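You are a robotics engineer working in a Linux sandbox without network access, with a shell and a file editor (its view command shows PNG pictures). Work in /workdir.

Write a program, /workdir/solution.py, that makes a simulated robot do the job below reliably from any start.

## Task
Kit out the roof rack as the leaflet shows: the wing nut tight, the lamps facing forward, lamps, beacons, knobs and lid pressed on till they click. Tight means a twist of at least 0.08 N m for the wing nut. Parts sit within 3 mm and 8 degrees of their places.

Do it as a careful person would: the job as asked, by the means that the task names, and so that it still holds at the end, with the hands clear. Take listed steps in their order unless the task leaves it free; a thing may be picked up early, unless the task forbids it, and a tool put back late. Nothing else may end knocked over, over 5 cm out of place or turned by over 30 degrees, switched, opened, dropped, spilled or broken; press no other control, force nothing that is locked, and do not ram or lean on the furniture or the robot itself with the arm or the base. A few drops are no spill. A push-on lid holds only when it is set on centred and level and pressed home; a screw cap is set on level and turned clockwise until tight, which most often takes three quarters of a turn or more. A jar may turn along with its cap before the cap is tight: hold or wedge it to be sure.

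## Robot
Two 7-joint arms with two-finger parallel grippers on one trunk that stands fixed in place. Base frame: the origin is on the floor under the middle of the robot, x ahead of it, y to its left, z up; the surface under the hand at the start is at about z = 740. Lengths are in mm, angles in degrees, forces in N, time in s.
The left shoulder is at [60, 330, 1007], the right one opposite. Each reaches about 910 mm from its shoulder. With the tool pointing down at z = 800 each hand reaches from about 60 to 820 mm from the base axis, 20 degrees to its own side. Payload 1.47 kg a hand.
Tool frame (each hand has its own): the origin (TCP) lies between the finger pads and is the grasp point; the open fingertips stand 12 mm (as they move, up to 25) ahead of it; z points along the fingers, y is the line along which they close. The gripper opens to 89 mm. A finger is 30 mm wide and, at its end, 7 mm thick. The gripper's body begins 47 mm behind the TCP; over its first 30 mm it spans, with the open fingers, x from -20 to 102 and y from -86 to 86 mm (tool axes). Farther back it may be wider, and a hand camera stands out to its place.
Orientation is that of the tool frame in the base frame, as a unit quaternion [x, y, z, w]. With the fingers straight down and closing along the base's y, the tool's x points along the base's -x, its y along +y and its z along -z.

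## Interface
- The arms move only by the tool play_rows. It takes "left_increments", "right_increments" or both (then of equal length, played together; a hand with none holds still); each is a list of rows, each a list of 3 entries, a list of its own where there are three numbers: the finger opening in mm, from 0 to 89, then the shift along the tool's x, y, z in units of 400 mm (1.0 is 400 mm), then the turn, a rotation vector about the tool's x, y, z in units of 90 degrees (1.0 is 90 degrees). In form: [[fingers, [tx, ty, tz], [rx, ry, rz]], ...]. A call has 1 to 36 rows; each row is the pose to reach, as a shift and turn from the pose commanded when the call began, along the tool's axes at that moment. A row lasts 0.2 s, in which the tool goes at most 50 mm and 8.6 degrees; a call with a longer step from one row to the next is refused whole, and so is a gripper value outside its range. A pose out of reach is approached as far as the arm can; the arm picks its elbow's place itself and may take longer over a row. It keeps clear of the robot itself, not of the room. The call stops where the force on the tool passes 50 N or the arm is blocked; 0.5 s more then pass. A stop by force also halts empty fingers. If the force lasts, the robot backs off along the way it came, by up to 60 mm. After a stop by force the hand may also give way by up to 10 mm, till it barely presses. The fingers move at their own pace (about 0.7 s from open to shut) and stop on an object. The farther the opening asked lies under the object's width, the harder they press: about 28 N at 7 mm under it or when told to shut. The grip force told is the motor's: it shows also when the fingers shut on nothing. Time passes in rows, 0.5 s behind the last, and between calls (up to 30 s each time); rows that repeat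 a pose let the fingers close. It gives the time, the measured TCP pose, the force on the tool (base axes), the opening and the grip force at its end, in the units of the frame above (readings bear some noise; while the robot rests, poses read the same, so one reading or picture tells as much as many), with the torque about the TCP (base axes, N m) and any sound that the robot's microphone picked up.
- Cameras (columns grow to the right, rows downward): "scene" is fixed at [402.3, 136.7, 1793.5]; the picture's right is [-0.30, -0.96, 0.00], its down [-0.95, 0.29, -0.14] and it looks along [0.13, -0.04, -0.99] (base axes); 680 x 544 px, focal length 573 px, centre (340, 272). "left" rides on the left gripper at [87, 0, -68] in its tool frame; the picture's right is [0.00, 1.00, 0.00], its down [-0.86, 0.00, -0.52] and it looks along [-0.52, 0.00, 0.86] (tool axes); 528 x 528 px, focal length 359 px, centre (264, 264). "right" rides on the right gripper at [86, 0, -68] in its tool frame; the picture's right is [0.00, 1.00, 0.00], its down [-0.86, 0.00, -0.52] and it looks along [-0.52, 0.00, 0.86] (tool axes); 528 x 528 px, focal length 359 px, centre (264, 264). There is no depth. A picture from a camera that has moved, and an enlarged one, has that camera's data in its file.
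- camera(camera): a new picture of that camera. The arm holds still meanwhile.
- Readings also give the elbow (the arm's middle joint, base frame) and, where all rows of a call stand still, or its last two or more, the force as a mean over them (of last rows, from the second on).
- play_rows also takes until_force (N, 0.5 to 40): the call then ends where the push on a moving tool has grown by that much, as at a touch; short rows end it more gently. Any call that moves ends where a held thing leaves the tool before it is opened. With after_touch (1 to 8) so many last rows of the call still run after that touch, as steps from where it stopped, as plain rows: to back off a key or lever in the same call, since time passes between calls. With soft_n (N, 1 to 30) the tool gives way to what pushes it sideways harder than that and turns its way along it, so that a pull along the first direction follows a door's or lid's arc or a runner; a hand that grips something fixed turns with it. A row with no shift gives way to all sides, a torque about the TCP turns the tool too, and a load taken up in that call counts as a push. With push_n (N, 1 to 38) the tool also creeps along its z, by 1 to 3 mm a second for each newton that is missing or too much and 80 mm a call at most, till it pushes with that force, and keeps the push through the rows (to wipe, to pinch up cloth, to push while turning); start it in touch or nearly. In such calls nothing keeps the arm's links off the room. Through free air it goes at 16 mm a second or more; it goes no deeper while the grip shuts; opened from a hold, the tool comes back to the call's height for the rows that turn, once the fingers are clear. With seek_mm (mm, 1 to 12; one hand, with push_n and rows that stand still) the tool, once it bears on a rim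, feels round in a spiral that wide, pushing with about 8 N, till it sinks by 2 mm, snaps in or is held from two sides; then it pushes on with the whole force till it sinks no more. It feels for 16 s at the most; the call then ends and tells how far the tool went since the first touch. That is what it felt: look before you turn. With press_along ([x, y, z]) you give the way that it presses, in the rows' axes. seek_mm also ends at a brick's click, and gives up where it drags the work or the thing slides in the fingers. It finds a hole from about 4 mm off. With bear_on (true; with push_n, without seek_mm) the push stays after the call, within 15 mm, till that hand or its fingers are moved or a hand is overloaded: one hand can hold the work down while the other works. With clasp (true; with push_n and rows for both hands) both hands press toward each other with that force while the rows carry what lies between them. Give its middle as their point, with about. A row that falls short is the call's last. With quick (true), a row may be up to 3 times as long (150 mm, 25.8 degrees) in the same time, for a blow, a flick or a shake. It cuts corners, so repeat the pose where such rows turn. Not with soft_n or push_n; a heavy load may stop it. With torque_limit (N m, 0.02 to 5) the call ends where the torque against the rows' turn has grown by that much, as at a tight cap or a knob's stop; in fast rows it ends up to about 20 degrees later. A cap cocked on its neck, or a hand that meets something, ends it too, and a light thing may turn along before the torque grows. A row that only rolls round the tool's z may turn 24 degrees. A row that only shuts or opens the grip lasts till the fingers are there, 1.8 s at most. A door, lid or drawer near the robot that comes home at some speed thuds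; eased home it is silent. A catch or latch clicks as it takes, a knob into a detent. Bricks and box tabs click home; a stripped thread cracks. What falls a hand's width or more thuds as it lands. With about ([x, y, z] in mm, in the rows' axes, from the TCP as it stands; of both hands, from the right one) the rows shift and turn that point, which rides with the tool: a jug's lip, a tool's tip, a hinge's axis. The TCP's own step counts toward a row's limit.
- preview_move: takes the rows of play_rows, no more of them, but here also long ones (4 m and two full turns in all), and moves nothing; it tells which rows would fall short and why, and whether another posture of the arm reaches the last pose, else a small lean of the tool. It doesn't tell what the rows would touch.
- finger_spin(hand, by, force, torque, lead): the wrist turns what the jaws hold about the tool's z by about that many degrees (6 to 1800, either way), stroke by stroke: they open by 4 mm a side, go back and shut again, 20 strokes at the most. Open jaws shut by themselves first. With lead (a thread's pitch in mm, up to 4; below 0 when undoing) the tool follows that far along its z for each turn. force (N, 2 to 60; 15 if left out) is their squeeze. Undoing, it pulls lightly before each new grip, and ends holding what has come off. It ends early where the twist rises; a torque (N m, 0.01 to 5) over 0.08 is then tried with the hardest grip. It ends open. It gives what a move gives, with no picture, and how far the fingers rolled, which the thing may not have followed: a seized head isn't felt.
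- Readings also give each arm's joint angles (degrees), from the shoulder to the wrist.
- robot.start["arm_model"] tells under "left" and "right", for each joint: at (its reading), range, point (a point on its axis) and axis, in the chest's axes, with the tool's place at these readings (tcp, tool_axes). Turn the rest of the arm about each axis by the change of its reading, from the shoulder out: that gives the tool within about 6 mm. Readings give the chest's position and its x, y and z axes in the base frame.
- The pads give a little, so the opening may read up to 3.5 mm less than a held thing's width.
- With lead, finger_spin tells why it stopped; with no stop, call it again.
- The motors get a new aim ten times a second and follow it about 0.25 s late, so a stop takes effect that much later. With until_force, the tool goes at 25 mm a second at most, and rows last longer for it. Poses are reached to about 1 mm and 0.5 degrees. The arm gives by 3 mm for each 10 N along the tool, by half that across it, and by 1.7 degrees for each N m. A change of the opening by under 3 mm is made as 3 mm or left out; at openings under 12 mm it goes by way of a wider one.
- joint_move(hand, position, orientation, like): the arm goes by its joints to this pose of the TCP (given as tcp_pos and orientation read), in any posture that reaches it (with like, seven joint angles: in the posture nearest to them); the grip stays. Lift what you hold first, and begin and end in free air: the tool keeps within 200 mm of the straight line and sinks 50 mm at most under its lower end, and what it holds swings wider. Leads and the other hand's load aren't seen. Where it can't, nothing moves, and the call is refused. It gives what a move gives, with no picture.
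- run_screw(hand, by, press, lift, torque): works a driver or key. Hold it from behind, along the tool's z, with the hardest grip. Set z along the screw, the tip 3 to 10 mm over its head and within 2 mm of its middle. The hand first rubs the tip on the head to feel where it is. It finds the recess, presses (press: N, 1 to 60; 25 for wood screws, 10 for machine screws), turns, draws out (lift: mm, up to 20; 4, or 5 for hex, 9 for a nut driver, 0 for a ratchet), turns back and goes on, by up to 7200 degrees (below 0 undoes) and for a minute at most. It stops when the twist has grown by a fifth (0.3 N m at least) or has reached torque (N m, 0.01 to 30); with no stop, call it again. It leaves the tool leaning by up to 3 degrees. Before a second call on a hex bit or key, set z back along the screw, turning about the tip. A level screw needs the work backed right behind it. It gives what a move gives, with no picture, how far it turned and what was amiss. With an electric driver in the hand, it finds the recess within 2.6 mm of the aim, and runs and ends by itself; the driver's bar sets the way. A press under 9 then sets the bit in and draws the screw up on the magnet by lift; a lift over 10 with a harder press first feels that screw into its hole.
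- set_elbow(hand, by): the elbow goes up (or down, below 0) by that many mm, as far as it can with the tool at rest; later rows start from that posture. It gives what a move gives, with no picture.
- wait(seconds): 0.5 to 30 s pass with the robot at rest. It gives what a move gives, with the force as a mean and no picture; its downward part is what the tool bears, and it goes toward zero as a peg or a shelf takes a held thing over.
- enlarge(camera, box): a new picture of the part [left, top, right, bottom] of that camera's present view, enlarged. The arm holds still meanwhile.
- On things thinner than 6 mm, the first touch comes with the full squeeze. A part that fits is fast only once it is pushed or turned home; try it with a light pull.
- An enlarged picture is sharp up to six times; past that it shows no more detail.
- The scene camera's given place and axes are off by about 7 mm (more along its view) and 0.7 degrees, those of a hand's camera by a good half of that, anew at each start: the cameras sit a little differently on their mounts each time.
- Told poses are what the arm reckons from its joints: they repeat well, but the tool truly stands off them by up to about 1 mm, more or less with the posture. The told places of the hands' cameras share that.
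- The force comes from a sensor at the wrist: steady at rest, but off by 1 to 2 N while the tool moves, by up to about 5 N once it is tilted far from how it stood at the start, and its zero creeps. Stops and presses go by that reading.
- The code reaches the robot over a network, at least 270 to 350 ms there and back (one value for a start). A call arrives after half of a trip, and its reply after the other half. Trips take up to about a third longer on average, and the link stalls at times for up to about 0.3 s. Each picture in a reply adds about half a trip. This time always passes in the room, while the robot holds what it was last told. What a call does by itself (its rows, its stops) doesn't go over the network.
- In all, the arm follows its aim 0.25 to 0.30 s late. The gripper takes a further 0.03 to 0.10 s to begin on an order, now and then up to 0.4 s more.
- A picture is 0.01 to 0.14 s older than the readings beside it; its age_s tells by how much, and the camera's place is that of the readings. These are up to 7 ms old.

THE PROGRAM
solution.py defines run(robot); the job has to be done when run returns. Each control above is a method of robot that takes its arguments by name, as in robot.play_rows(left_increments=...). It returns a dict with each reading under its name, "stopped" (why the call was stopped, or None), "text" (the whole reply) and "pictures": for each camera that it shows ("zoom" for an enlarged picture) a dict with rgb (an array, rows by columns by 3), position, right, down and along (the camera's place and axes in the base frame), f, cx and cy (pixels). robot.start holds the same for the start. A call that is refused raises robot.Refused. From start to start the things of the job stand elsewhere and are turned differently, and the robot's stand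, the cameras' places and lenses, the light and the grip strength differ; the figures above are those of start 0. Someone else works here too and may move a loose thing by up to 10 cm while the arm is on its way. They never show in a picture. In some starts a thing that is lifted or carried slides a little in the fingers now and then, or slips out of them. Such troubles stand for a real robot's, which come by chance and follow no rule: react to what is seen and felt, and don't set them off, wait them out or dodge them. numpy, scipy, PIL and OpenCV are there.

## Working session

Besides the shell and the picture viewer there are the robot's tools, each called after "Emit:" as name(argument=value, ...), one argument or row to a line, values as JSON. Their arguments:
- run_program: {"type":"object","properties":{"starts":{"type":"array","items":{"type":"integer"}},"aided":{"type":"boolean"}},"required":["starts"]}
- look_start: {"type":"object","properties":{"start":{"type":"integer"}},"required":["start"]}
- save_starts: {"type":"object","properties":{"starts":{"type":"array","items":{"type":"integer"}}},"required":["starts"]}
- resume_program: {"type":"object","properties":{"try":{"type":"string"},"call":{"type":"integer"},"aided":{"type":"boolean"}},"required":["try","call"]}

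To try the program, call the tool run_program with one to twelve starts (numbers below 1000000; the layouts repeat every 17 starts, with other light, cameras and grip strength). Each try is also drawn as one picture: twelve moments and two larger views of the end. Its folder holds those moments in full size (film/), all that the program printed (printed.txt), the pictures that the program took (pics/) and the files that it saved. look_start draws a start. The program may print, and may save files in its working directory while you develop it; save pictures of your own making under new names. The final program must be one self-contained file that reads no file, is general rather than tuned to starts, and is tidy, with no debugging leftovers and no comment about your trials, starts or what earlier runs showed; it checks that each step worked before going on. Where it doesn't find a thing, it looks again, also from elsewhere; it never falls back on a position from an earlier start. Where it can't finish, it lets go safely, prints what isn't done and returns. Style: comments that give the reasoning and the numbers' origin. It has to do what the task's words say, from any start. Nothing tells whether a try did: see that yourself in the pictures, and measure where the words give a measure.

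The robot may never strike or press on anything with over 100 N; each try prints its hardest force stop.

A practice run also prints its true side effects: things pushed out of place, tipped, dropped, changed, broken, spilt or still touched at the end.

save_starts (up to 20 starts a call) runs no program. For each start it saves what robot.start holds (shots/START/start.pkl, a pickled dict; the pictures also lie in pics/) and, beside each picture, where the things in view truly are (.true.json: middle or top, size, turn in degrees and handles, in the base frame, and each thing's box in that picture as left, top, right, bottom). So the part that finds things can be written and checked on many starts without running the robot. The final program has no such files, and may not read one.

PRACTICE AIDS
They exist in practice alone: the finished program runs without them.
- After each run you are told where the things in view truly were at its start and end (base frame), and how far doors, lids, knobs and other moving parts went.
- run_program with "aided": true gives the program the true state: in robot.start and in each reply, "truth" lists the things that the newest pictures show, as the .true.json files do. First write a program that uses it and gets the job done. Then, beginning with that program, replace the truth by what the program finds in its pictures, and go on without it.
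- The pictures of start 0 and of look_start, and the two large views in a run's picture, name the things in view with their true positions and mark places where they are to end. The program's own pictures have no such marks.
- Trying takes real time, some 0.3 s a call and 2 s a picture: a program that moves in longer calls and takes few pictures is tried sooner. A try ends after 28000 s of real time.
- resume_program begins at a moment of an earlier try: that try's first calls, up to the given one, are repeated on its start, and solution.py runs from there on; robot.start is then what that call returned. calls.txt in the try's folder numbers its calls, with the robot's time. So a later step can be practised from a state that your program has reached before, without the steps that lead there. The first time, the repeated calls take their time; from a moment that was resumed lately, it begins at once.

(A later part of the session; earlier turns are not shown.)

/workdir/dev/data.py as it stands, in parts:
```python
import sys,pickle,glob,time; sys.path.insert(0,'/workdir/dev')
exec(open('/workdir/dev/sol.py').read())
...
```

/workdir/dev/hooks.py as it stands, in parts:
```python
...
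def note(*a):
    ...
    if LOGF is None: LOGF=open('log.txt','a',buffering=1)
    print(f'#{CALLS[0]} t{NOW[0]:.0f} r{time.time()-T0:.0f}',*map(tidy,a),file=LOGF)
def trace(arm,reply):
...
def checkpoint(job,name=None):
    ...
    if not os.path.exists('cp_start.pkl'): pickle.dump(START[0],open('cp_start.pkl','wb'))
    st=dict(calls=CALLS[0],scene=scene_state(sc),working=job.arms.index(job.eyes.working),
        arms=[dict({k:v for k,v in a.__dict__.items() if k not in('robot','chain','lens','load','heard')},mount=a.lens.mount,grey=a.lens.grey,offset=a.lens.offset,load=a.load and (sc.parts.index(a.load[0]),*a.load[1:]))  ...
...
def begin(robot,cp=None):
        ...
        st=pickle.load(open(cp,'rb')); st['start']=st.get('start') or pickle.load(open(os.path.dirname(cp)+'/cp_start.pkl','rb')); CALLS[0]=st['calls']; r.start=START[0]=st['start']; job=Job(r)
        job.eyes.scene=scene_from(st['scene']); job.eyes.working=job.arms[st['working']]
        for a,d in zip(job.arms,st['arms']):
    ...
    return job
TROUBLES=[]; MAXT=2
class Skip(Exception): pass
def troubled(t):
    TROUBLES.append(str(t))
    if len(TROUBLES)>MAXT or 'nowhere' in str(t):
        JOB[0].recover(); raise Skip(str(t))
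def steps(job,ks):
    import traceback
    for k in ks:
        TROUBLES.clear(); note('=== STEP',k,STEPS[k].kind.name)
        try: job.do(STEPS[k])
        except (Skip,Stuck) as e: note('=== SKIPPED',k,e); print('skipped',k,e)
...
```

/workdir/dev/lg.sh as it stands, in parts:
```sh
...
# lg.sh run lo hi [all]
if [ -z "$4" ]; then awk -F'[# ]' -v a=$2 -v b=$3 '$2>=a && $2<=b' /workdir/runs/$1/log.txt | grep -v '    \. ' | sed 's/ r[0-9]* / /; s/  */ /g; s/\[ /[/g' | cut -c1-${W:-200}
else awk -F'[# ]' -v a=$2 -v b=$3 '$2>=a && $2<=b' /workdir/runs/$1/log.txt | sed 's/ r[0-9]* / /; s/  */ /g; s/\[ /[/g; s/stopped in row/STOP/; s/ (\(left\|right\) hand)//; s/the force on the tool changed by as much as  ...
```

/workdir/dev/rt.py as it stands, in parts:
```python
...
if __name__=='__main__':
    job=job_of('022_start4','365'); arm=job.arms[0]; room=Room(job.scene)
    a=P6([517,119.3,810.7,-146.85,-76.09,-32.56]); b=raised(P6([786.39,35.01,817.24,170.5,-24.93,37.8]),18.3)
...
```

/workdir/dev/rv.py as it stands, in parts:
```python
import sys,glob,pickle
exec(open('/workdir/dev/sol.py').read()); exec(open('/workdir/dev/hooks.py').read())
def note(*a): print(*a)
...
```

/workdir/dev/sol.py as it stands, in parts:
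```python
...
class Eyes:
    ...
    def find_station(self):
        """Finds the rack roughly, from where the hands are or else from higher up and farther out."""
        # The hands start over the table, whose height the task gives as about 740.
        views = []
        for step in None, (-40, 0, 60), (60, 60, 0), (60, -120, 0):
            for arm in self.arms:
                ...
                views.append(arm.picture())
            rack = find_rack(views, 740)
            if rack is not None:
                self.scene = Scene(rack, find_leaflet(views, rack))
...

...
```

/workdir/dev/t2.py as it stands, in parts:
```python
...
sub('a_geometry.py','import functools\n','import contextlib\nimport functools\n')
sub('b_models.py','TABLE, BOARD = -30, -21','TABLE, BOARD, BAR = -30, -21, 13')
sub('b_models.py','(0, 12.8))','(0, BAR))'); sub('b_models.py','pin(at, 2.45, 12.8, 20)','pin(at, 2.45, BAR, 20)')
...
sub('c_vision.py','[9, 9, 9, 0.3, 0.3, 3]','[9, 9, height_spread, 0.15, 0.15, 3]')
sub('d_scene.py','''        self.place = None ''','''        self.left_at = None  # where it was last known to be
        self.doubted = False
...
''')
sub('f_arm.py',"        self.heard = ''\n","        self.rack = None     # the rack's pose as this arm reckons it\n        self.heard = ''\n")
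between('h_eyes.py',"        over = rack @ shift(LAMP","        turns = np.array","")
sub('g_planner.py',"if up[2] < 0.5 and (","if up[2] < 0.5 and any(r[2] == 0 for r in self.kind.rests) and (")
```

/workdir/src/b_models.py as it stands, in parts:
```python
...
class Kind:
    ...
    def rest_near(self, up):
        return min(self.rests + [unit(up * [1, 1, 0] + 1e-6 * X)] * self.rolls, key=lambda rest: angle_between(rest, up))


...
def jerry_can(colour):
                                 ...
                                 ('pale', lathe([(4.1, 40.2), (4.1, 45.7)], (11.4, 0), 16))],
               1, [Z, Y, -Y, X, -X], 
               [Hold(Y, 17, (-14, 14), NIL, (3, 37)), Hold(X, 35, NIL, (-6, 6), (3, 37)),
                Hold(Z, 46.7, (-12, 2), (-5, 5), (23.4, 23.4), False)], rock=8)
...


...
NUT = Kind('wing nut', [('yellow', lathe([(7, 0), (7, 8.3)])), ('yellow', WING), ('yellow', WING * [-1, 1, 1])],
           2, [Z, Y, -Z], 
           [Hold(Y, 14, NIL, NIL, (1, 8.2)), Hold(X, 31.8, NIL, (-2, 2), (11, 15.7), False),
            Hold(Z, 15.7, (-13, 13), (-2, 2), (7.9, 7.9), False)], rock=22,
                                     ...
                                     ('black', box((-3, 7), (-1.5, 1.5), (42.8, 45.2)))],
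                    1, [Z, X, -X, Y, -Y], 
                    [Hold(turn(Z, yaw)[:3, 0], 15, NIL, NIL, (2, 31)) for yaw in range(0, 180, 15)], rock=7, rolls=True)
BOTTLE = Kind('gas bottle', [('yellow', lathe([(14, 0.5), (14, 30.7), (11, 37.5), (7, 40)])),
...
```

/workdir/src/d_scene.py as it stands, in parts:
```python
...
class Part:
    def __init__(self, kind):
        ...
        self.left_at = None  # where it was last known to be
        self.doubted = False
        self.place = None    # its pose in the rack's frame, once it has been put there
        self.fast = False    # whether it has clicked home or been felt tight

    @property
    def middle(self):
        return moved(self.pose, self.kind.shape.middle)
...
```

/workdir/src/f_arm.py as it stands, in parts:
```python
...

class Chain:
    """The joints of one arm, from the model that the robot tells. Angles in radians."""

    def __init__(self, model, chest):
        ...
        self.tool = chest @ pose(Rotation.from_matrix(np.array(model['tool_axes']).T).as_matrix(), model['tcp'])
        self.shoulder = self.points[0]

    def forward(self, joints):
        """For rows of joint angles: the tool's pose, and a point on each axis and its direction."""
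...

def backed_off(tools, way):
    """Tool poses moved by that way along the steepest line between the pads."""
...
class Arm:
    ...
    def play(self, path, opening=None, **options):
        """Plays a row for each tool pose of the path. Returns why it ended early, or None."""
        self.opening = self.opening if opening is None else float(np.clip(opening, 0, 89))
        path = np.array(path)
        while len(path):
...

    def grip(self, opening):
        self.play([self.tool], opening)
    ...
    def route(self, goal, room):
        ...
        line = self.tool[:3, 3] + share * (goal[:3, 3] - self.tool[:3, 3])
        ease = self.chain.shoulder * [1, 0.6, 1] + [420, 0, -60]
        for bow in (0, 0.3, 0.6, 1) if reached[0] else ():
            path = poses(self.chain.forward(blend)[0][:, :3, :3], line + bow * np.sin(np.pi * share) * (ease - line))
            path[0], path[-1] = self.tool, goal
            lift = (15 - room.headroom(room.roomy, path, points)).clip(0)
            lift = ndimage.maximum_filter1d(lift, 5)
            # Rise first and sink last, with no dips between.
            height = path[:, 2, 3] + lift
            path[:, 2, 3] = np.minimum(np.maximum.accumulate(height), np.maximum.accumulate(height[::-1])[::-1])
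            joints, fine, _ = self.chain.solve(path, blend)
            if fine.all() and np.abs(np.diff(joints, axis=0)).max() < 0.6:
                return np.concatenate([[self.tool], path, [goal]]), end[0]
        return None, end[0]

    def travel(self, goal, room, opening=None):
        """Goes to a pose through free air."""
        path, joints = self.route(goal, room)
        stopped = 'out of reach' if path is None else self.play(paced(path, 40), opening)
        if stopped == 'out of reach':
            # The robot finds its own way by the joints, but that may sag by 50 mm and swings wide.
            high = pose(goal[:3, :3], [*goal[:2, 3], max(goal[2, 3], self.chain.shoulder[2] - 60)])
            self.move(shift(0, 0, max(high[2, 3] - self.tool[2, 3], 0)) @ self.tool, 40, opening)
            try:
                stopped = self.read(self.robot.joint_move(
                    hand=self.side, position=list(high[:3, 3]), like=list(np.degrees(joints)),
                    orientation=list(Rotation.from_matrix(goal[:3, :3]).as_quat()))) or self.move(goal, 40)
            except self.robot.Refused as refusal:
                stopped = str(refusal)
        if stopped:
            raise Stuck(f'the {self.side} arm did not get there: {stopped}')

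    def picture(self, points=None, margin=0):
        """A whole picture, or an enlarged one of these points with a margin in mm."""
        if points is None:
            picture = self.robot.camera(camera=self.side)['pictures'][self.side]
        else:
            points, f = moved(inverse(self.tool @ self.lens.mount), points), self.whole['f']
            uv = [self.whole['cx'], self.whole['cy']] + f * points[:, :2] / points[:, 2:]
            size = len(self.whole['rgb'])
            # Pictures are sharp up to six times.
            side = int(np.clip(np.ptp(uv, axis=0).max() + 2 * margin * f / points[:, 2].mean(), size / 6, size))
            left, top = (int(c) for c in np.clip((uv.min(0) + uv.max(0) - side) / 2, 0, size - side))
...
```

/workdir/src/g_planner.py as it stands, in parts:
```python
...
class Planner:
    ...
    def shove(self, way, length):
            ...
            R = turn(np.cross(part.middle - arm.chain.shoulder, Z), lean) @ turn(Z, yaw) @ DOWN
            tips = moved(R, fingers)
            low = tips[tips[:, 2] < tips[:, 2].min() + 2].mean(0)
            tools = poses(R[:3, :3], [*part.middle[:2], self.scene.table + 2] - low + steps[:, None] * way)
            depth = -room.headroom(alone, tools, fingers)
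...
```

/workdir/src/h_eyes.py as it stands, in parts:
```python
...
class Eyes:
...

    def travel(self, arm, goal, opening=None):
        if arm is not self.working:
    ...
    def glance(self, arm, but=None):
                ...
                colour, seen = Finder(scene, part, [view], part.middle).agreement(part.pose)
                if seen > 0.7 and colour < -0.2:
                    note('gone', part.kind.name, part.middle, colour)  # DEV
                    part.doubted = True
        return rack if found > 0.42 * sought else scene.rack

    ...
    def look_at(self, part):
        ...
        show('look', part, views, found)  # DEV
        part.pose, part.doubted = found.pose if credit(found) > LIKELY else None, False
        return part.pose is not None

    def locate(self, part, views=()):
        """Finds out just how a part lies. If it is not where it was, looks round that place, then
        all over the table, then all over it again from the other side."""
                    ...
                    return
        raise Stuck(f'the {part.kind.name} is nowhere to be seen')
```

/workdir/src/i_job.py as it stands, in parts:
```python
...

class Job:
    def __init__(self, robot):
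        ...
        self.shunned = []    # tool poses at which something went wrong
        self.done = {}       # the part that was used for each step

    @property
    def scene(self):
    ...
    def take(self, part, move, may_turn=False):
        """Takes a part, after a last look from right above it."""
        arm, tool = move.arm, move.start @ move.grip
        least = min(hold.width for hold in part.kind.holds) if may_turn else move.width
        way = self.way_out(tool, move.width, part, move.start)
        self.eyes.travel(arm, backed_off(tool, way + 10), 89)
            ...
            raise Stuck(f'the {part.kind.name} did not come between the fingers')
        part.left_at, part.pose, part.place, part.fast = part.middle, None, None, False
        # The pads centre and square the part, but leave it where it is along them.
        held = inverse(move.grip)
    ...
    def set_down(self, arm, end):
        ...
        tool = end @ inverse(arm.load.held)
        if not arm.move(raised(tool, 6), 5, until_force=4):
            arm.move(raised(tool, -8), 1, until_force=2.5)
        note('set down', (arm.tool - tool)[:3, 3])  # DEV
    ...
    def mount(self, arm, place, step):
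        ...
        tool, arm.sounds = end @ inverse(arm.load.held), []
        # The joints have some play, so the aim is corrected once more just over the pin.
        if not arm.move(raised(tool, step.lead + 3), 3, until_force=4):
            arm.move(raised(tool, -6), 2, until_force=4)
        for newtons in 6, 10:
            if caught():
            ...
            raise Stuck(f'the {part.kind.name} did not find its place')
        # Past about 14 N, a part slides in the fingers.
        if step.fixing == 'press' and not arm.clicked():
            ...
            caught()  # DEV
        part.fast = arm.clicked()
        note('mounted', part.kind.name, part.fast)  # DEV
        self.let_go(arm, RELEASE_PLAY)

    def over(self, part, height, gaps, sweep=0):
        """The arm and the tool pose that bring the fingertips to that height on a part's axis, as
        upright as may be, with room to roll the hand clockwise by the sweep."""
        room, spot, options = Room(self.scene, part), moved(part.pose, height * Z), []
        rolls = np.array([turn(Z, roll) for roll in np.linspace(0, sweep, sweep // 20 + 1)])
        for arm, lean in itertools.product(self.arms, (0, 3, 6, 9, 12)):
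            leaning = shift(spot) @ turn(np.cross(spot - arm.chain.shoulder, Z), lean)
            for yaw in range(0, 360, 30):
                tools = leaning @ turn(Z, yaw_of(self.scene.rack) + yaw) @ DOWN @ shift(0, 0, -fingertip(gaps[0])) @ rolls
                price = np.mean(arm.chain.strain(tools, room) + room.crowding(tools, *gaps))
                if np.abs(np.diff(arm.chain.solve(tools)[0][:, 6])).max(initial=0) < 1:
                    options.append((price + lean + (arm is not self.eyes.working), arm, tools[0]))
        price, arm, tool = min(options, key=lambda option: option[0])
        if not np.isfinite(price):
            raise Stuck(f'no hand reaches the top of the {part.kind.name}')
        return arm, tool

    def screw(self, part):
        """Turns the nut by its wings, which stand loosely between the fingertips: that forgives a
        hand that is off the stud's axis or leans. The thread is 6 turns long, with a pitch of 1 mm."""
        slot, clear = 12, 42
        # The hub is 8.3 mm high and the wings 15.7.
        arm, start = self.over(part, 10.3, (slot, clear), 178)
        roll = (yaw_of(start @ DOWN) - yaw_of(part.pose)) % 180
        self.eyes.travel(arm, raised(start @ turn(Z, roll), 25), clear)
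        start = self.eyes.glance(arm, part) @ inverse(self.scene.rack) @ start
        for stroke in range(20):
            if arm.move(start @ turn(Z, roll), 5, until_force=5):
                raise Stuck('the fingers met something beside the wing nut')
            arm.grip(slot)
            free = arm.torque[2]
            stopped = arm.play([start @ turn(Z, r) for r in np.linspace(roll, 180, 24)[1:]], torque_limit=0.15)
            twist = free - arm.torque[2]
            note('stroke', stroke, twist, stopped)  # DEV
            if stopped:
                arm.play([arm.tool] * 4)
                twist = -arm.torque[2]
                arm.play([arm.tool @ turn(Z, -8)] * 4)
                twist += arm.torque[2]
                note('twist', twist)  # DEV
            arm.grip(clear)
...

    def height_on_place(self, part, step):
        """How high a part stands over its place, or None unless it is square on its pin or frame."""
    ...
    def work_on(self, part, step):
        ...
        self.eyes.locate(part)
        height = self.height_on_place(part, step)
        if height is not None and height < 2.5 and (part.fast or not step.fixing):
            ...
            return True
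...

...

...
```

```bash
cd /workdir/dev; cat > /tmp/e1.py <<'E'
import sys; sys.path.insert(0,'/workdir/dev')
from ed import *
# models
sub('b_models.py',"""        return min(self.rests + [unit(up * [1, 1, 0] + 1e-6 * X)] * self.rolls, key=lambda rest: angle_between(rest, up))""",
"""        rests = self.rests + [rest * [-1, -1, 1] for rest in self.rests if self.fold == 2]
        return min(rests + [unit(up * [1, 1, 0] + 1e-6 * X)] * self.rolls, key=lambda rest: angle_between(rest, up))""")
sub('b_models.py',"           2, [Z, Y, -Z], \n","           2, [Z, Y, -Z, np.array([0, 0.853, -0.521])],\n")
sub('b_models.py',"(-2, 2), (11, 15.7), False)","(-2, 2), (7.5, 15.7), False)")
sub('b_models.py',"[Z, Y, -Y, X, -X], \n","[Z, Y, -Y, X, -X],\n")
sub('b_models.py',"[Z, X, -X, Y, -Y], \n","[Z, X, -X, Y, -Y],\n")
# scene
sub('d_scene.py',"""        self.doubted = False
        self.place = None    # its pose in the rack's frame, once it has been put there
        self.fast = False    # whether it has clicked home or been felt tight
""","""        self.doubted = False
        self.faint = -0.1    # the worst colour match that it has given without having been moved
        self.place = None    # its pose in the rack's frame, once it has been put there
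        self.fast = False    # whether it has clicked home or been felt tight
        self.pressed = 0     # how often it has borne the hardest press
""")
sub('h_eyes.py',"""                if seen > 0.7 and colour < -0.2:
                    note('gone', part.kind.name, part.middle, colour)  # DEV
                    part.doubted = True
""","""                if seen > 0.7 and colour < part.faint - 0.1:
                    note('gone', part.kind.name, part.middle, colour)  # DEV
                    part.doubted, part.faint = True, colour
""")
sub('h_eyes.py',"""        part.pose, part.doubted = found.pose if credit(found) > LIKELY else None, False
        return part.pose is not None
""","""        part.pose, part.doubted = found.pose if credit(found) > LIKELY else None, False
        if part.pose is None or np.linalg.norm(part.middle - spot) > 4:
            part.faint = -0.1
        return part.pose is not None
""")
# arm
sub('f_arm.py',"""        self.shoulder = self.points[0]
""","""        self.shoulder = self.points[0]
        self.ease = self.shoulder * [1, 0.6, 1] + [420, 0, -40]    # where the hand has most freedom
""")
sub('f_arm.py',"""        self.opening = self.opening if opening is None else float(np.clip(opening, 0, 89))
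""","""        if opening is not None and not self.load:
            self.opening = float(np.clip(opening, 0, 89))
""")
sub('f_arm.py',"""    def grip(self, opening):""","""    def sink(self, goal, mm, newtons):
        \"\"\"Sets the hand right above a pose, then goes down to it or till it touches something.\"\"\"
        above = raised(goal, max((self.tool - goal)[2, 3], 0))
        return self.play(paced(np.array([self.tool, above, goal]), mm), until_force=newtons)

    def grip(self, opening):""")
between('f_arm.py',"        ease = self.chain.shoulder * [1, 0.6, 1]","    def picture(",'''        for bow in (0, 0.3, 0.6, 1) if reached[0] else ():
            path = poses(self.chain.forward(blend)[0][:, :3, :3], line + bow * np.sin(np.pi * share) * (self.chain.ease - line))
            path[0], path[-1] = self.tool, goal
            lift = (15 - room.headroom(room.roomy, path, points)).clip(0)
            lift = ndimage.maximum_filter1d(lift, 5)
            # Rise first and sink last, with no dips between.
            height = path[:, 2, 3] + lift
            path[:, 2, 3] = np.minimum(np.maximum.accumulate(height), np.maximum.accumulate(height[::-1])[::-1])
            joints, fine, _ = self.chain.solve(path, blend)
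            # The shoulder's joints may jump, as they do the same thing when the upper arm is upright.
            if fine.all() and np.abs(np.diff(joints[:, 3:], axis=0)).max() < 0.6:
                return np.concatenate([[self.tool], path, [goal]])
        return None

    def unwind(self, goal):
        """Brings the arm back to its plain posture, with the wrist rolled as for a goal. A move by
        the joints may sag by 50 mm and swings wide, so it is made high up."""
        self.move(raised(self.tool, max(self.chain.ease[2] - self.tool[2, 3], 0)), 40)
        self.move(pose(self.tool[:3, :3], self.chain.ease), 40)
        plain, there = self.chain.solve(np.array([shift(self.chain.ease) @ DOWN, goal]))[0]
        plain[6] = there[6]
        T = self.chain.forward(plain[None])[0][0]
        for posture in {'like': list(np.degrees(plain))}, {}:
            with contextlib.suppress(self.robot.Refused):
                return self.read(self.robot.joint_move(
                    hand=self.side, position=list(T[:3, 3]), orientation=list(Rotation.from_matrix(T[:3, :3]).as_quat()), **posture))

    def travel(self, goal, room, opening=None):
        """Goes to a pose through free air."""
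        def go():
            path = self.route(goal, room)
            return 'out of reach' if path is None else self.play(paced(path, 40), opening)

        stopped = go()
        if stopped == 'out of reach':
            note('UNWIND', np.degrees(self.joints), six(goal))  # DEV
            stopped = self.unwind(goal) or go()
        if stopped:
            raise Stuck(f'the {self.side} arm did not get there: {stopped}')

''')
# job
sub('i_job.py',"""        part.left_at, part.pose, part.place, part.fast = part.middle, None, None, False
""","""        part.left_at, part.pose, part.fast, part.pressed = part.middle, None, False, 0
""")
sub('i_job.py',"""        if not arm.move(raised(tool, 6), 5, until_force=4):
            arm.move(raised(tool, -8), 1, until_force=2.5)""","""        if not arm.sink(raised(tool, 6), 5, 4):
            arm.sink(raised(tool, -8), 1, 2.5)""")
between('i_job.py',"        # The joints have some play, so","        for newtons in 6, 10:","""        # The joints have some play, so the aim is corrected twice more on the way down to the pin.
        for height in step.lead + 7, step.lead + 2.5, -6:
            if arm.sink(raised(tool, height), 2, 4):
                break
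""")
between('i_job.py',"        # Past about 14 N, a part slides","        part.fast = arm.clicked()\n        note('mounted'","")
sub('i_job.py',"""        self.let_go(arm, RELEASE_PLAY)
""","""        self.let_go(arm, RELEASE_PLAY)
        # The parts click at about 15 N, and at that they would slide in the fingers.
        if step.fixing == 'press' and not part.fast:
            self.press(part)
""")
between('i_job.py',"    def over(self","    def height_on_place",'''    def over(self, part, height, gaps, sweep=0):
        """The arm and the tool pose that bring the fingertips to that height on a part's axis, as
        upright as may be, with room to roll the hand clockwise by the sweep. A hand that need not
        roll may lean farther, and then sets its lowest edge there."""
        room, spot, options = Room(self.scene, part), moved(part.pose, height * Z), []
        rolls = np.array([turn(Z, roll) for roll in np.linspace(0, sweep, sweep // 20 + 1)])
        tips = np.vstack([moved(T, FINGER.points) for T in finger_poses(gaps[0])])
        leans = np.repeat((0, 3, 6, 9, 12) if sweep else (0, 4, 9, 14, 19, 24, 29, 34), 12)
        for arm in self.arms:
            tools = []
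            for lean, yaw in zip(leans, itertools.cycle(range(0, 360, 30))):
                R = turn(np.cross(spot - arm.chain.shoulder, Z), lean) @ turn(Z, yaw_of(self.scene.rack) + yaw) @ DOWN
                touching = moved(R, fingertip(gaps[0]) * Z) if sweep else lowest(moved(R, tips), 1)
                tools.append(shift(spot - touching) @ R @ rolls)
            flat, shape = np.concatenate(tools), (len(tools), len(rolls))
            prices = (arm.chain.strain(flat, room) + room.crowding(flat, *gaps)).reshape(shape).mean(1)
            wound = np.abs(np.diff(arm.chain.solve(flat)[0][:, 6].reshape(shape))).max(1, initial=0) > 1
            prices = np.where(wound, np.inf, prices + leans + (arm is not self.eyes.working))
            options.append((prices.min(), arm, tools[prices.argmin()][0]))
        price, arm, tool = min(options, key=lambda option: option[0])
        if not np.isfinite(price):
            raise Stuck(f'no hand reaches the top of the {part.kind.name}')
        return arm, tool

    @staticmethod
    def tighten(arm, idle):
        """Rolls on by two degrees at a time till the wrist bears 0.14 N m more than when idle, and
        eases off. Returns the twist that was there, which has to be 0.08 N m at least."""
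        for _ in range(10):
            arm.play([arm.tool @ turn(Z, 2)] * 3)
            note('  twist', arm.torque[2] - idle)  # DEV
            if arm.torque[2] - idle > 0.14:
                break
        borne = arm.torque[2]
        arm.play([arm.tool @ turn(Z, -8)] * 3)
        return borne - arm.torque[2]

    def screw(self, part):
        """Turns the nut by its wings, which stand loosely between the fingertips: that forgives a
        hand that is off the stud's axis or leans. The thread is 6 turns long, with a pitch of 1 mm."""
        slot, clear = 12, 42
        # The hub is 8.3 mm high and the wings 15.7.
        arm, start = self.over(part, 10.3, (slot, clear), 178)
        roll = (yaw_of(start @ DOWN) - yaw_of(part.pose)) % 180
        self.eyes.travel(arm, raised(start @ turn(Z, roll), 25), clear)
        start = self.eyes.glance(arm, part) @ inverse(self.scene.rack) @ start
        lowest_start = self.scene.rack[2, 3] + WHEEL.height + 10.3 + fingertip(slot) - 1
        for _ in range(20):
            if arm.sink(start @ turn(Z, roll), 5, 5):
                raise Stuck('the fingers met something beside the wing nut')
            idle = arm.torque[2]
            arm.grip(slot)
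            stopped = arm.play([start @ turn(Z, r) for r in np.linspace(roll, 180, 24)[1:]], torque_limit=0.15)
            if stopped:
                twist = self.tighten(arm, idle)
                note('twist', twist)  # DEV
                part.fast = twist > 0.1
            arm.grip(clear)
            if stopped:
                break
            arm.play([arm.tool @ turn(Z, -r) for r in np.linspace(0, 178, 9)[1:]])
            start, roll = raised(start, -0.5 * (180 - roll) / 180 * (start[2, 3] > lowest_start)), 0
        arm.move(raised(arm.tool, 25), 8)

    def press(self, part):
        """Presses a part home with the shut fingertips, harder and harder till it clicks. Push fits
        need 30 N at most, so one that twice bears 36 N in silence has clicked before."""
        arm, tool = self.over(part, part.kind.height, (0, 0))
        self.eyes.travel(arm, raised(tool, 15), 0)
        arm.sounds = []
        # If it is felt over 3 mm too soon, it does not stand as it should.
        if not arm.sink(raised(tool, 4), 4, 4) and arm.sink(raised(tool, -7), 2, 4) and (arm.tool - tool)[2, 3] < 3:
            for newtons in 12, 18, 26, 36:
                if not arm.clicked():
                    arm.push(newtons)
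            arm.push(1)
            part.pressed += 1
        part.fast = arm.clicked() or part.pressed > 1
        note('pressed', part.fast, part.pressed, (arm.tool - tool)[:3, 3], angle_between(tool[:3, 2], -Z))  # DEV
        arm.move(raised(tool, 20), 8)

''')
sub('g_planner.py',"""            tips = moved(R, fingers)
            low = tips[tips[:, 2] < tips[:, 2].min() + 2].mean(0)
""","""            low = lowest(moved(R, fingers), 2)
""")
sub('f_arm.py',"def backed_off(tools","""def lowest(points, within):
    \"\"\"The middle of those points that lie within so many mm of the lowest.\"\"\"
    return points[points[:, 2] < points[:, 2].min() + within].mean(0)


def backed_off(tools""")
sub('i_job.py',"""        height = self.height_on_place(part, step)
        if height is not None and height < 2.5""","""        height = self.height_on_place(part, step)
        if part.fast and height is None:
            # What has been made fast is only taken off again if a second look agrees.
            self.eyes.locate(part)
            height = self.height_on_place(part, step)
        if height is not None and height < 2.5""")
between('i_job.py',"    def recover(self):",None,'''    def recover(self):
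        """Puts down what a hand still holds, where it was taken or else on a free spot, and lifts the hand."""
        arm = self.eyes.working
        for way in 'back', 'aside', 'straight down':
            if arm.load:
                with contextlib.suppress(Stuck):
                    part, held, _, goal = arm.load
                    arm.move(raised(arm.tool, 45), 8)
                    if way == 'aside':
                        spots = Planner(self.scene, self.arms, part, self.shunned).spots()
                        goal = shift((spots[arm is self.arms[1]] - goal[:3, 3]) * [1, 1, 0]) @ goal
                    if way != 'straight down':
                        self.eyes.travel(arm, raised(goal, 40))
                    arm.move(raised(arm.tool, self.scene.table - arm.tool[2, 3]), 2, until_force=3)
                    self.let_go(arm, PICK_PLAY)
        with contextlib.suppress(Stuck):
            arm.move(raised(arm.tool, 30), 10)

    def do(self, step):
        """Does one step. Of like parts the farthest goes first, since the rack grows higher."""
        first = self.done.pop(step, None)
        loose = sorted((part for part in self.scene.parts if part.kind is step.kind and part not in self.done.values()),
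                       key=lambda part: (part is not first, 0 if part.pose is None else -part.middle[0]))
        cornered, troubles = [], 0
        for _ in range(16):
            part = loose[0]
            part.place = None
            try:
                checkpoint(self)  # DEV
                if part in cornered:
                    cornered.remove(part)
                    self.free(part)
                elif self.work_on(part, step):
                    self.done[step] = part
                    return
            except Cornered:
                note('cornered')  # DEV
                # Another of its kind may lie better, and taking that one may make room.
                cornered.append(part)
                loose.append(loose.pop(0))
            except TROUBLES as trouble:
                print(f'Trouble with the {part.kind.name}: {trouble}.')
                troubled(trouble)  # DEV
                self.recover()
                troubles += 1 + 2 * isinstance(trouble, Lost)
                if troubles > 5:
                    return

    def inspect(self):
        """Looks the rack over from two sides. Returns the steps whose parts no longer show in their
        places. A part that another one holds down is vouched for by that one."""
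        views, doubtful = [], []
        for _ in range(2):
            arm = self.eyes.go_and_see(self.scene.rack[:3, 3], 330, seen_from=views)
            self.eyes.glance(arm)
            views.append(arm.picture(moved(self.scene.rack, DECK), 20))
        for step, part in self.done.items():
            if not any(bears(step, other) for other in self.done):
                found = Finder(self.scene, part, views, part.middle, least=0).follow(part.pose)
                show('inspect', part, views, found, part.pose)  # DEV
                if credit(found) < LIKELY or np.linalg.norm(moved(found.pose, part.kind.shape.middle) - part.middle) > 2.5:
                    doubtful.append(step)
        return doubtful

    def do_all(self):
        """Goes through the leaflet. Then goes twice more over what is missing or has been upset."""
        for again in range(3):
            doubtful = []
            with contextlib.suppress(*TROUBLES):
                doubtful = self.inspect() if again else []
            steps = [step for step in STEPS if step in doubtful or step not in self.done]
            moves = self.moves
            for step in steps:
                if all(other in self.done for other in STEPS if bears(other, step)):
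                    note('=== STEP', STEPS.index(step), step.kind.name)  # DEV
                    self.do(step)
            if self.moves == moves and len(self.done) == len(STEPS):
                return


def run(robot):
    job = Job(robot)
    JOB[0] = job  # DEV
    for _ in range(3):
        try:
            job.eyes.survey()
        except TROUBLES as trouble:
            print(f'Trouble with the first look round: {trouble}.')
            troubled(trouble)  # DEV
        else:
            job.do_all()
            break
    job.eyes.stand_clear()
    missing = [step.kind.name for step in STEPS if step not in job.done]
    print('Not done: ' + ', '.join(missing) + '.' if missing else 'The rack is kitted out.')
''')
sub('i_job.py',"""class Job:""","""def bears(lower, upper):
    \"\"\"Whether the part of one step lies under that of another.\"\"\"
    return lower.height < upper.height and np.linalg.norm(np.subtract(lower.at, upper.at)) < lower.kind.shape.radius


# A fit that fails on a poor picture costs one attempt, like any other trouble.
TROUBLES = Stuck, ValueError, IndexError, QhullError, cv2.error


class Job:""")
sub('i_job.py',"""        self.done = {}       # the part that was used for each step
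""","""        self.done = {}       # the part that was used for each step
        self.moves = 0       # how often a hand has set out to take a part
""")
sub('i_job.py',"""        arm, tool = move.arm, move.start @ move.grip
""","""        arm, tool = move.arm, move.start @ move.grip
        self.moves += 1
""")
sub('f_arm.py',"""class Chain:""","""class Lost(Stuck):
    \"\"\"A part is nowhere to be seen.\"\"\"


class Chain:""")
sub('h_eyes.py',"raise Stuck(f'the {part.kind.name} is nowhere to be seen')","raise Lost(f'the {part.kind.name} is nowhere to be seen')")
sub('h_eyes.py',"""    def travel(self, arm, goal""","""    def stand_clear(self):
        for arm in self.arms if self.scene else []:
            with contextlib.suppress(Stuck):
                self.park(arm)

    def travel(self, arm, goal""")
E
python /tmp/e1.py; cd ..; sed -n 1,40p src/a_geometry.py; grep -n "class Shape" -A60 src/a_geometry.py | head -90
```

```text
import collections
import contextlib
import functools
import itertools
import re

import cv2
import numpy as np
from scipy import ndimage
from scipy.spatial import ConvexHull
from scipy.spatial.transform import Rotation, Slerp

# ---------------------------------------------------------------------------------------------
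# Poses: 4 x 4 matrices, lengths in mm, angles in degrees unless said otherwise.
# ---------------------------------------------------------------------------------------------

X, Y, Z = np.eye(3)


def unit(v):
    return v / np.linalg.norm(v, axis=-1, keepdims=True)


def pose(R=np.eye(3), p=(0, 0, 0)):
    T = np.eye(4)
    T[:3, :3], T[:3, 3] = R, p
    return T


def poses(R, p):
    T = np.tile(np.eye(4), (len(p), 1, 1))
    T[:, :3, :3], T[:, :3, 3] = R, p
    return T


def shift(x, y=None, z=None):
    return pose(p=x if y is None else (x, y, z))


def turn(axis, degrees):
134:class Shape:
135-    """Convex pieces, plus closed level outlines on their faces (holes, hollows, colour borders).
136-
137-    All edges are cut into samples. A sample shows in a picture where one of its two faces
138-    looks toward the camera and the other away, or where both show and meet at a sharp angle.
139-    """
140-
141-    def __init__(self, pieces, outlines=(), spacing=1.5):
142-        self.pieces = pieces
143-        self.corners = np.vstack(pieces)
144-        self.planes = hull_planes(pieces)
145-        self.starts = np.cumsum([0] + [len(piece) for piece in pieces])
146-        self.centres = np.array([piece.mean(0) for piece in pieces])
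147-        ends, faces, first = [], [], 0
148-        for piece in pieces:
149-            hull = ConvexHull(piece)
150-            normals = hull.equations[:, :3]
151-            for f, k in zip(*np.nonzero(hull.neighbors > np.arange(len(normals))[:, None])):
152-                g = hull.neighbors[f, k]
153-                if normals[f] @ normals[g] < 0.9999:
154-                    ends.append(np.delete(hull.simplices[f], k) + first)
155-                    faces.append([normals[f], normals[g]])
156-            first += len(piece)
157-        solid = len(ends)
158-        for line, normal in outlines:
159-            for k in range(len(line)):
160-                ends.append([first + k, first + (k + 1) % len(line)])
161-                faces.append([normal, normal])
162-            first += len(line)
163-        nodes = np.vstack([self.corners] + [line for line, _ in outlines])
164-        ends, faces = np.array(ends), np.array(faces, float)
165-        span = nodes[ends[:, 1]] - nodes[ends[:, 0]]
166-        length = np.linalg.norm(span, axis=1)
167-        count = np.ceil(length / spacing).astype(int)
168-        edge = np.repeat(np.arange(len(ends)), count)
169-        share = np.concatenate([(np.arange(n) + 0.5) / n for n in count])
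170-        points = nodes[ends[edge, 0]] + share[:, None] * span[edge]
171-        sharp = (np.sum(faces[:, 0] * faces[:, 1], 1) < np.cos(np.radians(28))) | (np.arange(len(ends)) >= solid)
172-        # An edge that lies inside another piece, or flush with it, does not show.
173-        keep = (self.depth(points + 0.05 * unit(faces[edge].sum(1))) > 0) | (edge >= solid)
174-        edge = edge[keep]
175-        self.points, self.faces, self.sharp = points[keep], faces[edge], sharp[edge]
176-        self.along, self.weight = unit(span[edge]), (length / count / spacing)[edge]
177-        self.ends, self.share = ends[edge], share[keep]  # DEV
178-        self.middle = (self.corners.min(0) + self.corners.max(0)) / 2
179-        self.radius = np.linalg.norm(self.corners - self.middle, axis=1).max()
180-
181-    def drop(self, unwanted):
182-        """Leaves out the samples of edges that the real thing does not have."""
183-        for name in 'points', 'faces', 'sharp', 'along', 'weight':
184-            setattr(self, name, getattr(self, name)[~unwanted])
185-
186-    def depth(self, points):
187-        """Roughly how far the points lie outside the shape; below zero inside."""
188-        return np.min([(points @ e[:, :3].T + e[:, 3]).max(1) for e in self.planes], 0)
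189-
190-    def showing(self, eye):
191-        """The samples that show from the eye."""
192-        facing = np.einsum('nij,nj->ni', self.faces, unit(eye - self.points))
193-        rim = facing[:, 0] * facing[:, 1] < 0
194-        index = np.nonzero(rim | (self.sharp & (facing.min(1) > 0.15)))[0]
```

```bash
cd /workdir/dev; cat > /tmp/e2.py <<'E'
import sys; sys.path.insert(0,'/workdir/dev')
from ed import *
sub('a_geometry.py',"import ConvexHull","import ConvexHull, QhullError")
sub('i_job.py',"lowest_start = self.scene.rack[2, 3] + WHEEL.height + 10.3 + fingertip(slot) - 1","seated = self.scene.rack[2, 3] + WHEEL.height + 10.3 + fingertip(slot)")
sub('i_job.py',"> lowest_start","> seated")
sub('h_eyes.py','''from where the hands are or else from higher up and farther out."""
        # The hands start over the table, whose height the task gives as about 740.
        views = []
''','''from where the hands are or else from higher up and farther out."""
        views = [view for arm in self.arms for view in self.sweep_table(arm)] if self.scene else []
''')
sub('h_eyes.py','''            rack = find_rack(views, 740)
''','''            # The task gives the table's height as about 740.
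            rack = find_rack(views, 740)
''')
s=open('/workdir/dev/hooks.py').read()
s=s.replace("r{time.time()-T0:.0f}'","r{time.time()-T0:.0f}/{time.process_time():.0f}'")
s=s.replace("st=dict(calls=CALLS[0],","st=dict(calls=CALLS[0],done={STEPS.index(k):sc.parts.index(p) for k,p in job.done.items()},")
s=s.replace("job.eyes.working=job.arms[st['working']]","job.eyes.working=job.arms[st['working']]; job.done={STEPS[k]:job.scene.parts[p] for k,p in st.get('done',{}).items()}")
s=s[:s.index("TROUBLES=[]")]+'''def troubled(t):
    import traceback
    note('TROUBLE',t if isinstance(t,Stuck) else 'CRASH '+traceback.format_exc())
def steps(job,ks):
    for k in ks: note('=== STEP',k,STEPS[k].kind.name); job.do(STEPS[k])
    checkpoint(job)
def full(robot,run=globals().get('run')):
    START[0]=dict(robot.start); run(Proxy(robot)); note('=== END',len(JOB[0].done)); checkpoint(JOB[0],'end')
'''
open('/workdir/dev/hooks.py','w').write(s)
E
python /tmp/e2.py; cd ..; sed -i 's#s/ r\[0-9\]\* / /#s| r[0-9/]* | |#' dev/lg.sh; cat dev/lg.sh | tail -2; ./build.sh; cat > solution.py <<'E'
exec(open('/workdir/dev/sol.py').read()); exec(open('/workdir/dev/hooks.py').read())
run=full
E
cd dev; export OMP_NUM_THREADS=1 OPENBLAS_NUM_THREADS=1; cat > t3.py <<'E'
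from rt import *
import time
job=job_of('022_start4','447'); sc=job.scene
for p in sc.parts:
    if p.kind is BEACON and p.pose is not None:
        t=time.time(); a,T=job.over(p,p.kind.height,(0,0)); print(p.middle,a.side,T[:3,3],angle_between(T[:3,2],-Z),time.time()-t)
    if p.kind is NUT and p.pose is not None:
        t=time.time(); a,T=job.over(p,10.3,(12,42),178); print(p.middle,a.side,T[:3,3],angle_between(T[:3,2],-Z),time.time()-t)
for l in STEPS:
    print(l.kind.name,[STEPS.index(u) for u in STEPS if bears(l,u)],end='; ')
job=job_of('022_start4','383'); arm=job.arms[0]; room=Room(job.scene)
print(arm.route(backed_off(arm.load.taken,40),room) is None)
E
python t3.py; python -m pyflakes final.py 2>&1 | head
```

```text
if [ -z "$4" ]; then awk -F'[# ]' -v a=$2 -v b=$3 '$2>=a && $2<=b' /workdir/runs/$1/log.txt | grep -v '    \. ' | sed 's| r[0-9/]* | |; s/  */ /g; s/\[ /[/g' | cut -c1-${W:-200}
else awk -F'[# ]' -v a=$2 -v b=$3 '$2>=a && $2<=b' /workdir/runs/$1/log.txt | sed 's| r[0-9/]* | |; s/  */ /g; s/\[ /[/g; s/stopped in row/STOP/; s/ (\(left\|right\) hand)//; s/the force on the tool changed by as much as was asked/touch/' | cut -c1-${W:-220}; fi
[785.31  34.69 795.89] left [786.42  39.47 832.32] 18.999999999999996 0.19759726524353027
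python3.13: No module named pyflakesTraceback (most recent call last):
  File "/workdir/dev/t3.py", line 6, in <module>
    t=time.time(); a,T=job.over(p,p.kind.height,(0,0)); print(p.middle,a.side,T[:3,3],angle_between(T[:3,2],-Z),time.time()-t)
                       ~~~~~~~~^^^^^^^^^^^^^^^^^^^^^^^
  File "<string>", line 1986, in over
rv.Stuck: no hand reaches the top of the beacon
```

```bash
cd /workdir/dev; export OMP_NUM_THREADS=1 OPENBLAS_NUM_THREADS=1; sed -i 's/if p.kind is BEACON and p.pose is not None:/if p.kind is BEACON and p.pose is not None and (print(p.middle) or p.middle[2]>790):/' t3.py; python t3.py; cat > lint.py <<'E'
import ast,sys,builtins,symtable
src=open('/workdir/dev/final.py').read(); top=symtable.symtable(src,'f','exec'); G={s.get_name() for s in top.get_symbols() if s.is_assigned() or s.is_imported() or s.is_namespace()}
used=set()
def walk(t):
    for s in t.get_symbols():
        n=s.get_name()
        if s.is_referenced() and (s.is_global() or t is top):
            used.add(n)
            if n not in G and not hasattr(builtins,n): print('undefined',t.get_name(),n)
        if t.get_type()=='function' and s.is_local() and not s.is_referenced() and n not in('_','self') and not any(n in [x.get_name() for x in c.get_symbols()] for c in t.get_children()): print('unused',t.get_name(),n)
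    for c in t.get_children(): walk(c)
walk(top); print('unused globals',G-used-{'run'})
import re
for m in set(re.findall(r'def (\w+)',src))|set(re.findall(r'self\.(\w+)',src)):
    if len(re.findall(r'\b'+m+r'\b',src))<2: print('once',m)
for i,l in enumerate(src.split('\n')):
    if l!=l.rstrip() or len(l)>135: print('line',i+1,len(l))
E
python lint.py
```

```text
[785.31  34.69 795.89]
[785.31  34.69 795.89] left [786.42  39.47 832.32] 18.999999999999996 0.19204449653625488
[850.6   18.96 747.95]
[723.53  -3.97 807.76] left [720.04  -2.21 834.92] 8.999999999999984 0.3636045455932617
wheel [1]; wing nut []; sand ladder [3, 4, 5]; sand ladder [4, 5]; knob []; knob []; beacon []; beacon []; cooler [9]; lid []; extinguisher []; gas bottle []; red can []; green can []; blue can []; lamp []; lamp []; lamp []; lamp []; True
unused lathe at
unused lathe n
unused depth points
unused finger_poses gap
unused slab width
unused slab top
unused slab tip
unused slab radius
unused jaw_pieces pivots
unused frame height
unused frame x
unused frame y
unused frame a
unused frame b
unused block length
unused block width
unused block foot
unused block top
unused lambda x
unused lambda x
unused place to_camera
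undefined top self
unused cover back
unused others part
unused colours shade
unused colours blind
unused unclaimed height
unused unclaimed taken
unused search low
unused search high
unused genexpr .0
unused genexpr height
unused genexpr .0
unused genexpr .0
unused genexpr .0
unused genexpr .0
unused outline_matches place
unused outline_matches step
unused genexpr .0
unused genexpr .0
unused headroom relief
unused genexpr .0
unused genexpr .0
unused genexpr .0
unused genexpr .0
unused genexpr .0
unused genexpr .0
unused resting corners
unused setting_down spots
unused setting_down later
unused genexpr .0
unused genexpr .0
unused genexpr .0
unused genexpr .0
unused genexpr .0
unused __init__ robot
unused sweep R
unused sweep away
unused sweep_table side
unused go_and_see distance
unused go_and_see away
unused feel_height rack
unused find_rack_again found
unused find_rack_again sought
unused genexpr .0
unused genexpr .0
unused make_room spot
unused recover held
unused genexpr .0
unused genexpr .0
unused do_all doubtful
unused genexpr .0
unused globals {'jerry_can'}
once force
line 1119 149
line 1421 138
```

Emit:
run_program(
  starts=[120,121,124,125],
  aided=true,
)

```text
start 120: the program ran to its end; ended at 1640 s after 816 calls; force stops 0; side effects: none; picture: runs/023_start120/film.png
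truly, at the start (base frame, mm): model jerry can middle [782.0, -313.0, 763.0], turned -55.0 degrees; model jerry can middle [464.0, -203.0, 772.0], turned -13.0 degrees; model jerry can middle [497.0, -359.0, 763.0], turned -107.0 degrees; model cooler middle [666.0, -169.0, 762.0], turned 77.0 degrees; model gas bottle middle [406.0, -193.0, 772.0], turned 123.0 degrees; model fire extinguisher middle [710.0, -266.0, 772.0], turned -164.0 degrees; spare wheel middle [687.0, 303.0, 760.0], turned 112.0 degrees; sand ladder middle [497.0, 245.0, 762.0], turned -90.0 degrees; sand ladder middle [497.0, 183.0, 762.0], turned -90.0 degrees; cooler lid middle [532.0, -284.0, 755.0], turned 116.0 degrees; wing nut middle [379.0, 134.0, 746.0], turned -82.0 degrees; ladder knob middle [717.0, 61.0, 755.0], turned 82.0 degrees; ladder knob middle [452.0, 123.0, 755.0], turned 68.0 degrees; beacon middle [411.0, 182.0, 757.0], turned 112.0 degrees; beacon middle [416.0, 144.0, 757.0], turned -85.0 degrees; spot lamp middle [400.0, -257.0, 757.0], turned -133.0 degrees
truly, at the end (base frame, mm): model jerry can middle [478.0, 21.0, 792.0], turned -90.0 degrees; model jerry can middle [478.0, -30.0, 792.0], turned -90.0 degrees; model jerry can middle [478.0, -79.0, 792.0], turned -90.0 degrees; model cooler middle [531.0, 12.0, 782.0], turned 90.0 degrees; model gas bottle middle [531.0, -48.0, 792.0], turned 2.0 degrees; model fire extinguisher middle [532.0, -87.0, 792.0], turned -90.0 degrees; spare wheel middle [622.0, -2.0, 784.0], turned -113.0 degrees; sand ladder middle [616.0, -81.0, 786.0], turned -90.0 degrees; sand ladder middle [617.0, -80.0, 780.0], turned -90.0 degrees; cooler lid middle [531.0, 12.0, 797.0], turned 90.0 degrees; wing nut middle [622.0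, -2.0, 807.0], turned 0.0 degrees; ladder knob middle [581.0, -81.0, 796.0], turned 59.0 degrees; ladder knob middle [653.0, -81.0, 796.0], turned -6.0 degrees; beacon middle [682.0, -97.0, 794.0], turned 92.0 degrees; beacon middle [682.0, 39.0, 794.0], turned -151.0 degrees; spot lamp middle [436.0, -49.0, 799.0], turned -89.0 degrees
The rack is kitted out.

start 121: the program ran to its end; ended at 1915 s after 871 calls; force stops 0; side effects: none; picture: runs/023_start121/film.png
truly, at the start (base frame, mm): model jerry can middle [744.0, -146.0, 763.0], turned -5.0 degrees; model jerry can middle [463.0, -296.0, 772.0], turned 149.0 degrees; model jerry can middle [535.0, -290.0, 772.0], turned 158.0 degrees; model cooler middle [598.0, -228.0, 762.0], turned 81.0 degrees; model gas bottle middle [718.0, -203.0, 772.0], turned -154.0 degrees; model fire extinguisher middle [474.0, -144.0, 772.0], turned 113.0 degrees; spare wheel middle [718.0, 284.0, 762.0], turned -13.0 degrees; sand ladder middle [497.0, 245.0, 762.0], turned -90.0 degrees; sand ladder middle [497.0, 183.0, 762.0], turned -90.0 degrees; cooler lid middle [380.0, -261.0, 751.0], turned 78.0 degrees; wing nut middle [607.0, 111.0, 755.0], turned -76.0 degrees; ladder knob middle [721.0, 91.0, 755.0], turned -149.0 degrees; ladder knob middle [363.0, 127.0, 746.0], turned 89.0 degrees; beacon middle [473.0, 89.0, 757.0], turned 19.0 degrees; beacon middle [695.0, 157.0, 757.0], turned -162.0 degrees; spot lamp middle [619.0, -159.0, 757.0], turned -152.0 degrees
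truly, at the end (base frame, mm): model jerry can middle [477.0, 20.0, 792.0], turned -90.0 degrees; model jerry can middle [477.0, -29.0, 792.0], turned -90.0 degrees; model jerry can middle [477.0, -80.0, 792.0], turned -90.0 degrees; model cooler middle [531.0, 13.0, 782.0], turned 90.0 degrees; model gas bottle middle [531.0, -48.0, 792.0], turned -139.0 degrees; model fire extinguisher middle [531.0, -87.0, 792.0], turned -90.0 degrees; spare wheel middle [621.0, -2.0, 784.0], turned -58.0 degrees; sand ladder middle [617.0, -81.0, 786.0], turned -90.0 degrees; sand ladder middle [616.0, -82.0, 780.0], turned 90.0 degrees; cooler lid middle [531.0, 13.0, 797.0], turned -90.0 degrees; wing nut middle [621.0, -2.0, 807.0], turned 0.0 degrees; ladder knob middle [580.0, -81.0, 796.0], turned 136.0 degrees; ladder knob middle [652.0, -81.0, 796.0], turned 51.0 degrees; beacon middle [681.0, -97.0, 794.0], turned 27.0 degrees; beacon middle [681.0, 39.0, 794.0], turned -12.0 degrees; spot lamp middle [435.0, 28.0, 799.0], turned -91.0 degrees
The rack is kitted out.

start 124: the program ran to its end; ended at 2096 s after 954 calls; force stops 0; side effects: none; picture: runs/023_start124/film.png
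truly, at the start (base frame, mm): model jerry can middle [799.0, -48.0, 748.0], turned -155.0 degrees; model jerry can middle [770.0, -116.0, 772.0], turned -71.0 degrees; model jerry can middle [565.0, -200.0, 772.0], turned 47.0 degrees; model cooler middle [535.0, -111.0, 762.0], turned -174.0 degrees; model gas bottle middle [702.0, -160.0, 772.0], turned 76.0 degrees; model fire extinguisher middle [837.0, -250.0, 763.0], turned -135.0 degrees; spare wheel middle [745.0, 186.0, 764.0], turned -54.0 degrees; sand ladder middle [547.0, 295.0, 762.0], turned -90.0 degrees; sand ladder middle [547.0, 233.0, 762.0], turned -90.0 degrees; cooler lid middle [673.0, -222.0, 755.0], turned -78.0 degrees; wing nut middle [521.0, 182.0, 755.0], turned 102.0 degrees; ladder knob middle [649.0, 190.0, 755.0], turned 77.0 degrees; ladder knob middle [412.0, 118.0, 746.0], turned 22.0 degrees; beacon middle [640.0, 148.0, 757.0], turned -168.0 degrees; beacon middle [792.0, 21.0, 748.0], turned 11.0 degrees; spot lamp middle [431.0, -110.0, 750.0], turned 19.0 degrees
truly, at the end (base frame, mm): model jerry can middle [527.0, 70.0, 792.0], turned -90.0 degrees; model jerry can middle [527.0, 20.0, 792.0], turned -90.0 degrees; model jerry can middle [527.0, -29.0, 792.0], turned -90.0 degrees; model cooler middle [581.0, 62.0, 782.0], turned -90.0 degrees; model gas bottle middle [582.0, 2.0, 792.0], turned -38.0 degrees; model fire extinguisher middle [582.0, -38.0, 792.0], turned -90.0 degrees; spare wheel middle [671.0, 47.0, 784.0], turned 49.0 degrees; sand ladder middle [666.0, -32.0, 780.0], turned -90.0 degrees; sand ladder middle [666.0, -31.0, 786.0], turned -90.0 degrees; cooler lid middle [581.0, 62.0, 797.0], turned -90.0 degrees; wing nut middle [671.0, 47.0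, 807.0], turned 0.0 degrees; ladder knob middle [630.0, -32.0, 796.0], turned 170.0 degrees; ladder knob middle [702.0, -32.0, 796.0], turned -46.0 degrees; beacon middle [731.0, -48.0, 794.0], turned 122.0 degrees; beacon middle [732.0, 88.0, 794.0], turned -169.0 degrees; spot lamp middle [486.0, 2.0, 799.0], turned -90.0 degrees
Trouble with the lamp: the lamp is no longer where it was.
The rack is kitted out.

start 125: the program ran to its end; ended at 2069 s after 946 calls; force stops 0; side effects: none; picture: runs/023_start125/film.png
truly, at the start (base frame, mm): model jerry can middle [630.0, -395.0, 763.0], turned 0.0 degrees; model jerry can middle [710.0, -317.0, 772.0], turned 108.0 degrees; model jerry can middle [474.0, -327.0, 772.0], turned 173.0 degrees; model cooler middle [560.0, -256.0, 762.0], turned -123.0 degrees; model gas bottle middle [527.0, 45.0, 772.0], turned 108.0 degrees; model fire extinguisher middle [745.0, -48.0, 752.0], turned -178.0 degrees; spare wheel middle [654.0, 198.0, 764.0], turned 170.0 degrees; sand ladder middle [497.0, 195.0, 762.0], turned -90.0 degrees; sand ladder middle [497.0, 133.0, 762.0], turned -90.0 degrees; cooler lid middle [563.0, -346.0, 755.0], turned -47.0 degrees; wing nut middle [705.0, -236.0, 755.0], turned -88.0 degrees; ladder knob middle [642.0, 46.0, 755.0], turned 88.0 degrees; ladder knob middle [686.0, 78.0, 755.0], turned -116.0 degrees; beacon middle [711.0, 121.0, 757.0], turned 64.0 degrees; beacon middle [365.0, 107.0, 748.0], turned 152.0 degrees; spot lamp middle [401.0, -152.0, 757.0], turned 105.0 degrees
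truly, at the end (base frame, mm): model jerry can middle [498.0, 21.0, 792.0], turned 68.0 degrees; model jerry can middle [479.0, -25.0, 792.0], turned -112.0 degrees; model jerry can middle [461.0, -71.0, 792.0], turned -112.0 degrees; model cooler middle [544.0, -7.0, 782.0], turned -112.0 degrees; model gas bottle middle [522.0, -62.0, 792.0], turned 21.0 degrees; model fire extinguisher middle [507.0, -99.0, 792.0], turned -112.0 degrees; spare wheel middle [622.0, -54.0, 784.0], turned -6.0 degrees; sand ladder middle [589.0, -125.0, 780.0], turned -111.0 degrees; sand ladder middle [589.0, -125.0, 786.0], turned -111.0 degrees; cooler lid middle [544.0, -7.0, 797.0], turned -112.0 degrees; wing nut middle [623.0, -54.0, 807.0], turned -17.0 degrees; ladder knob middle [622.0, -138.0, 796.0], turned 172.0 degrees; ladder knob middle [555.0, -112.0, 796.0], turned 176.0 degrees; beacon middle [693.0, -38.0, 794.0], turned 18.0 degrees; beacon middle [643.0, -164.0, 794.0], turned 110.0 degrees; spot lamp middle [433.0, -28.0, 799.0], turned -112.0 degrees
Trouble with the wing nut: the rack is no longer where it was.
Trouble with the lid: the lid slipped out of the fingers.
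Trouble with the lamp: the lamp did not find its place.
The rack is kitted out.
```

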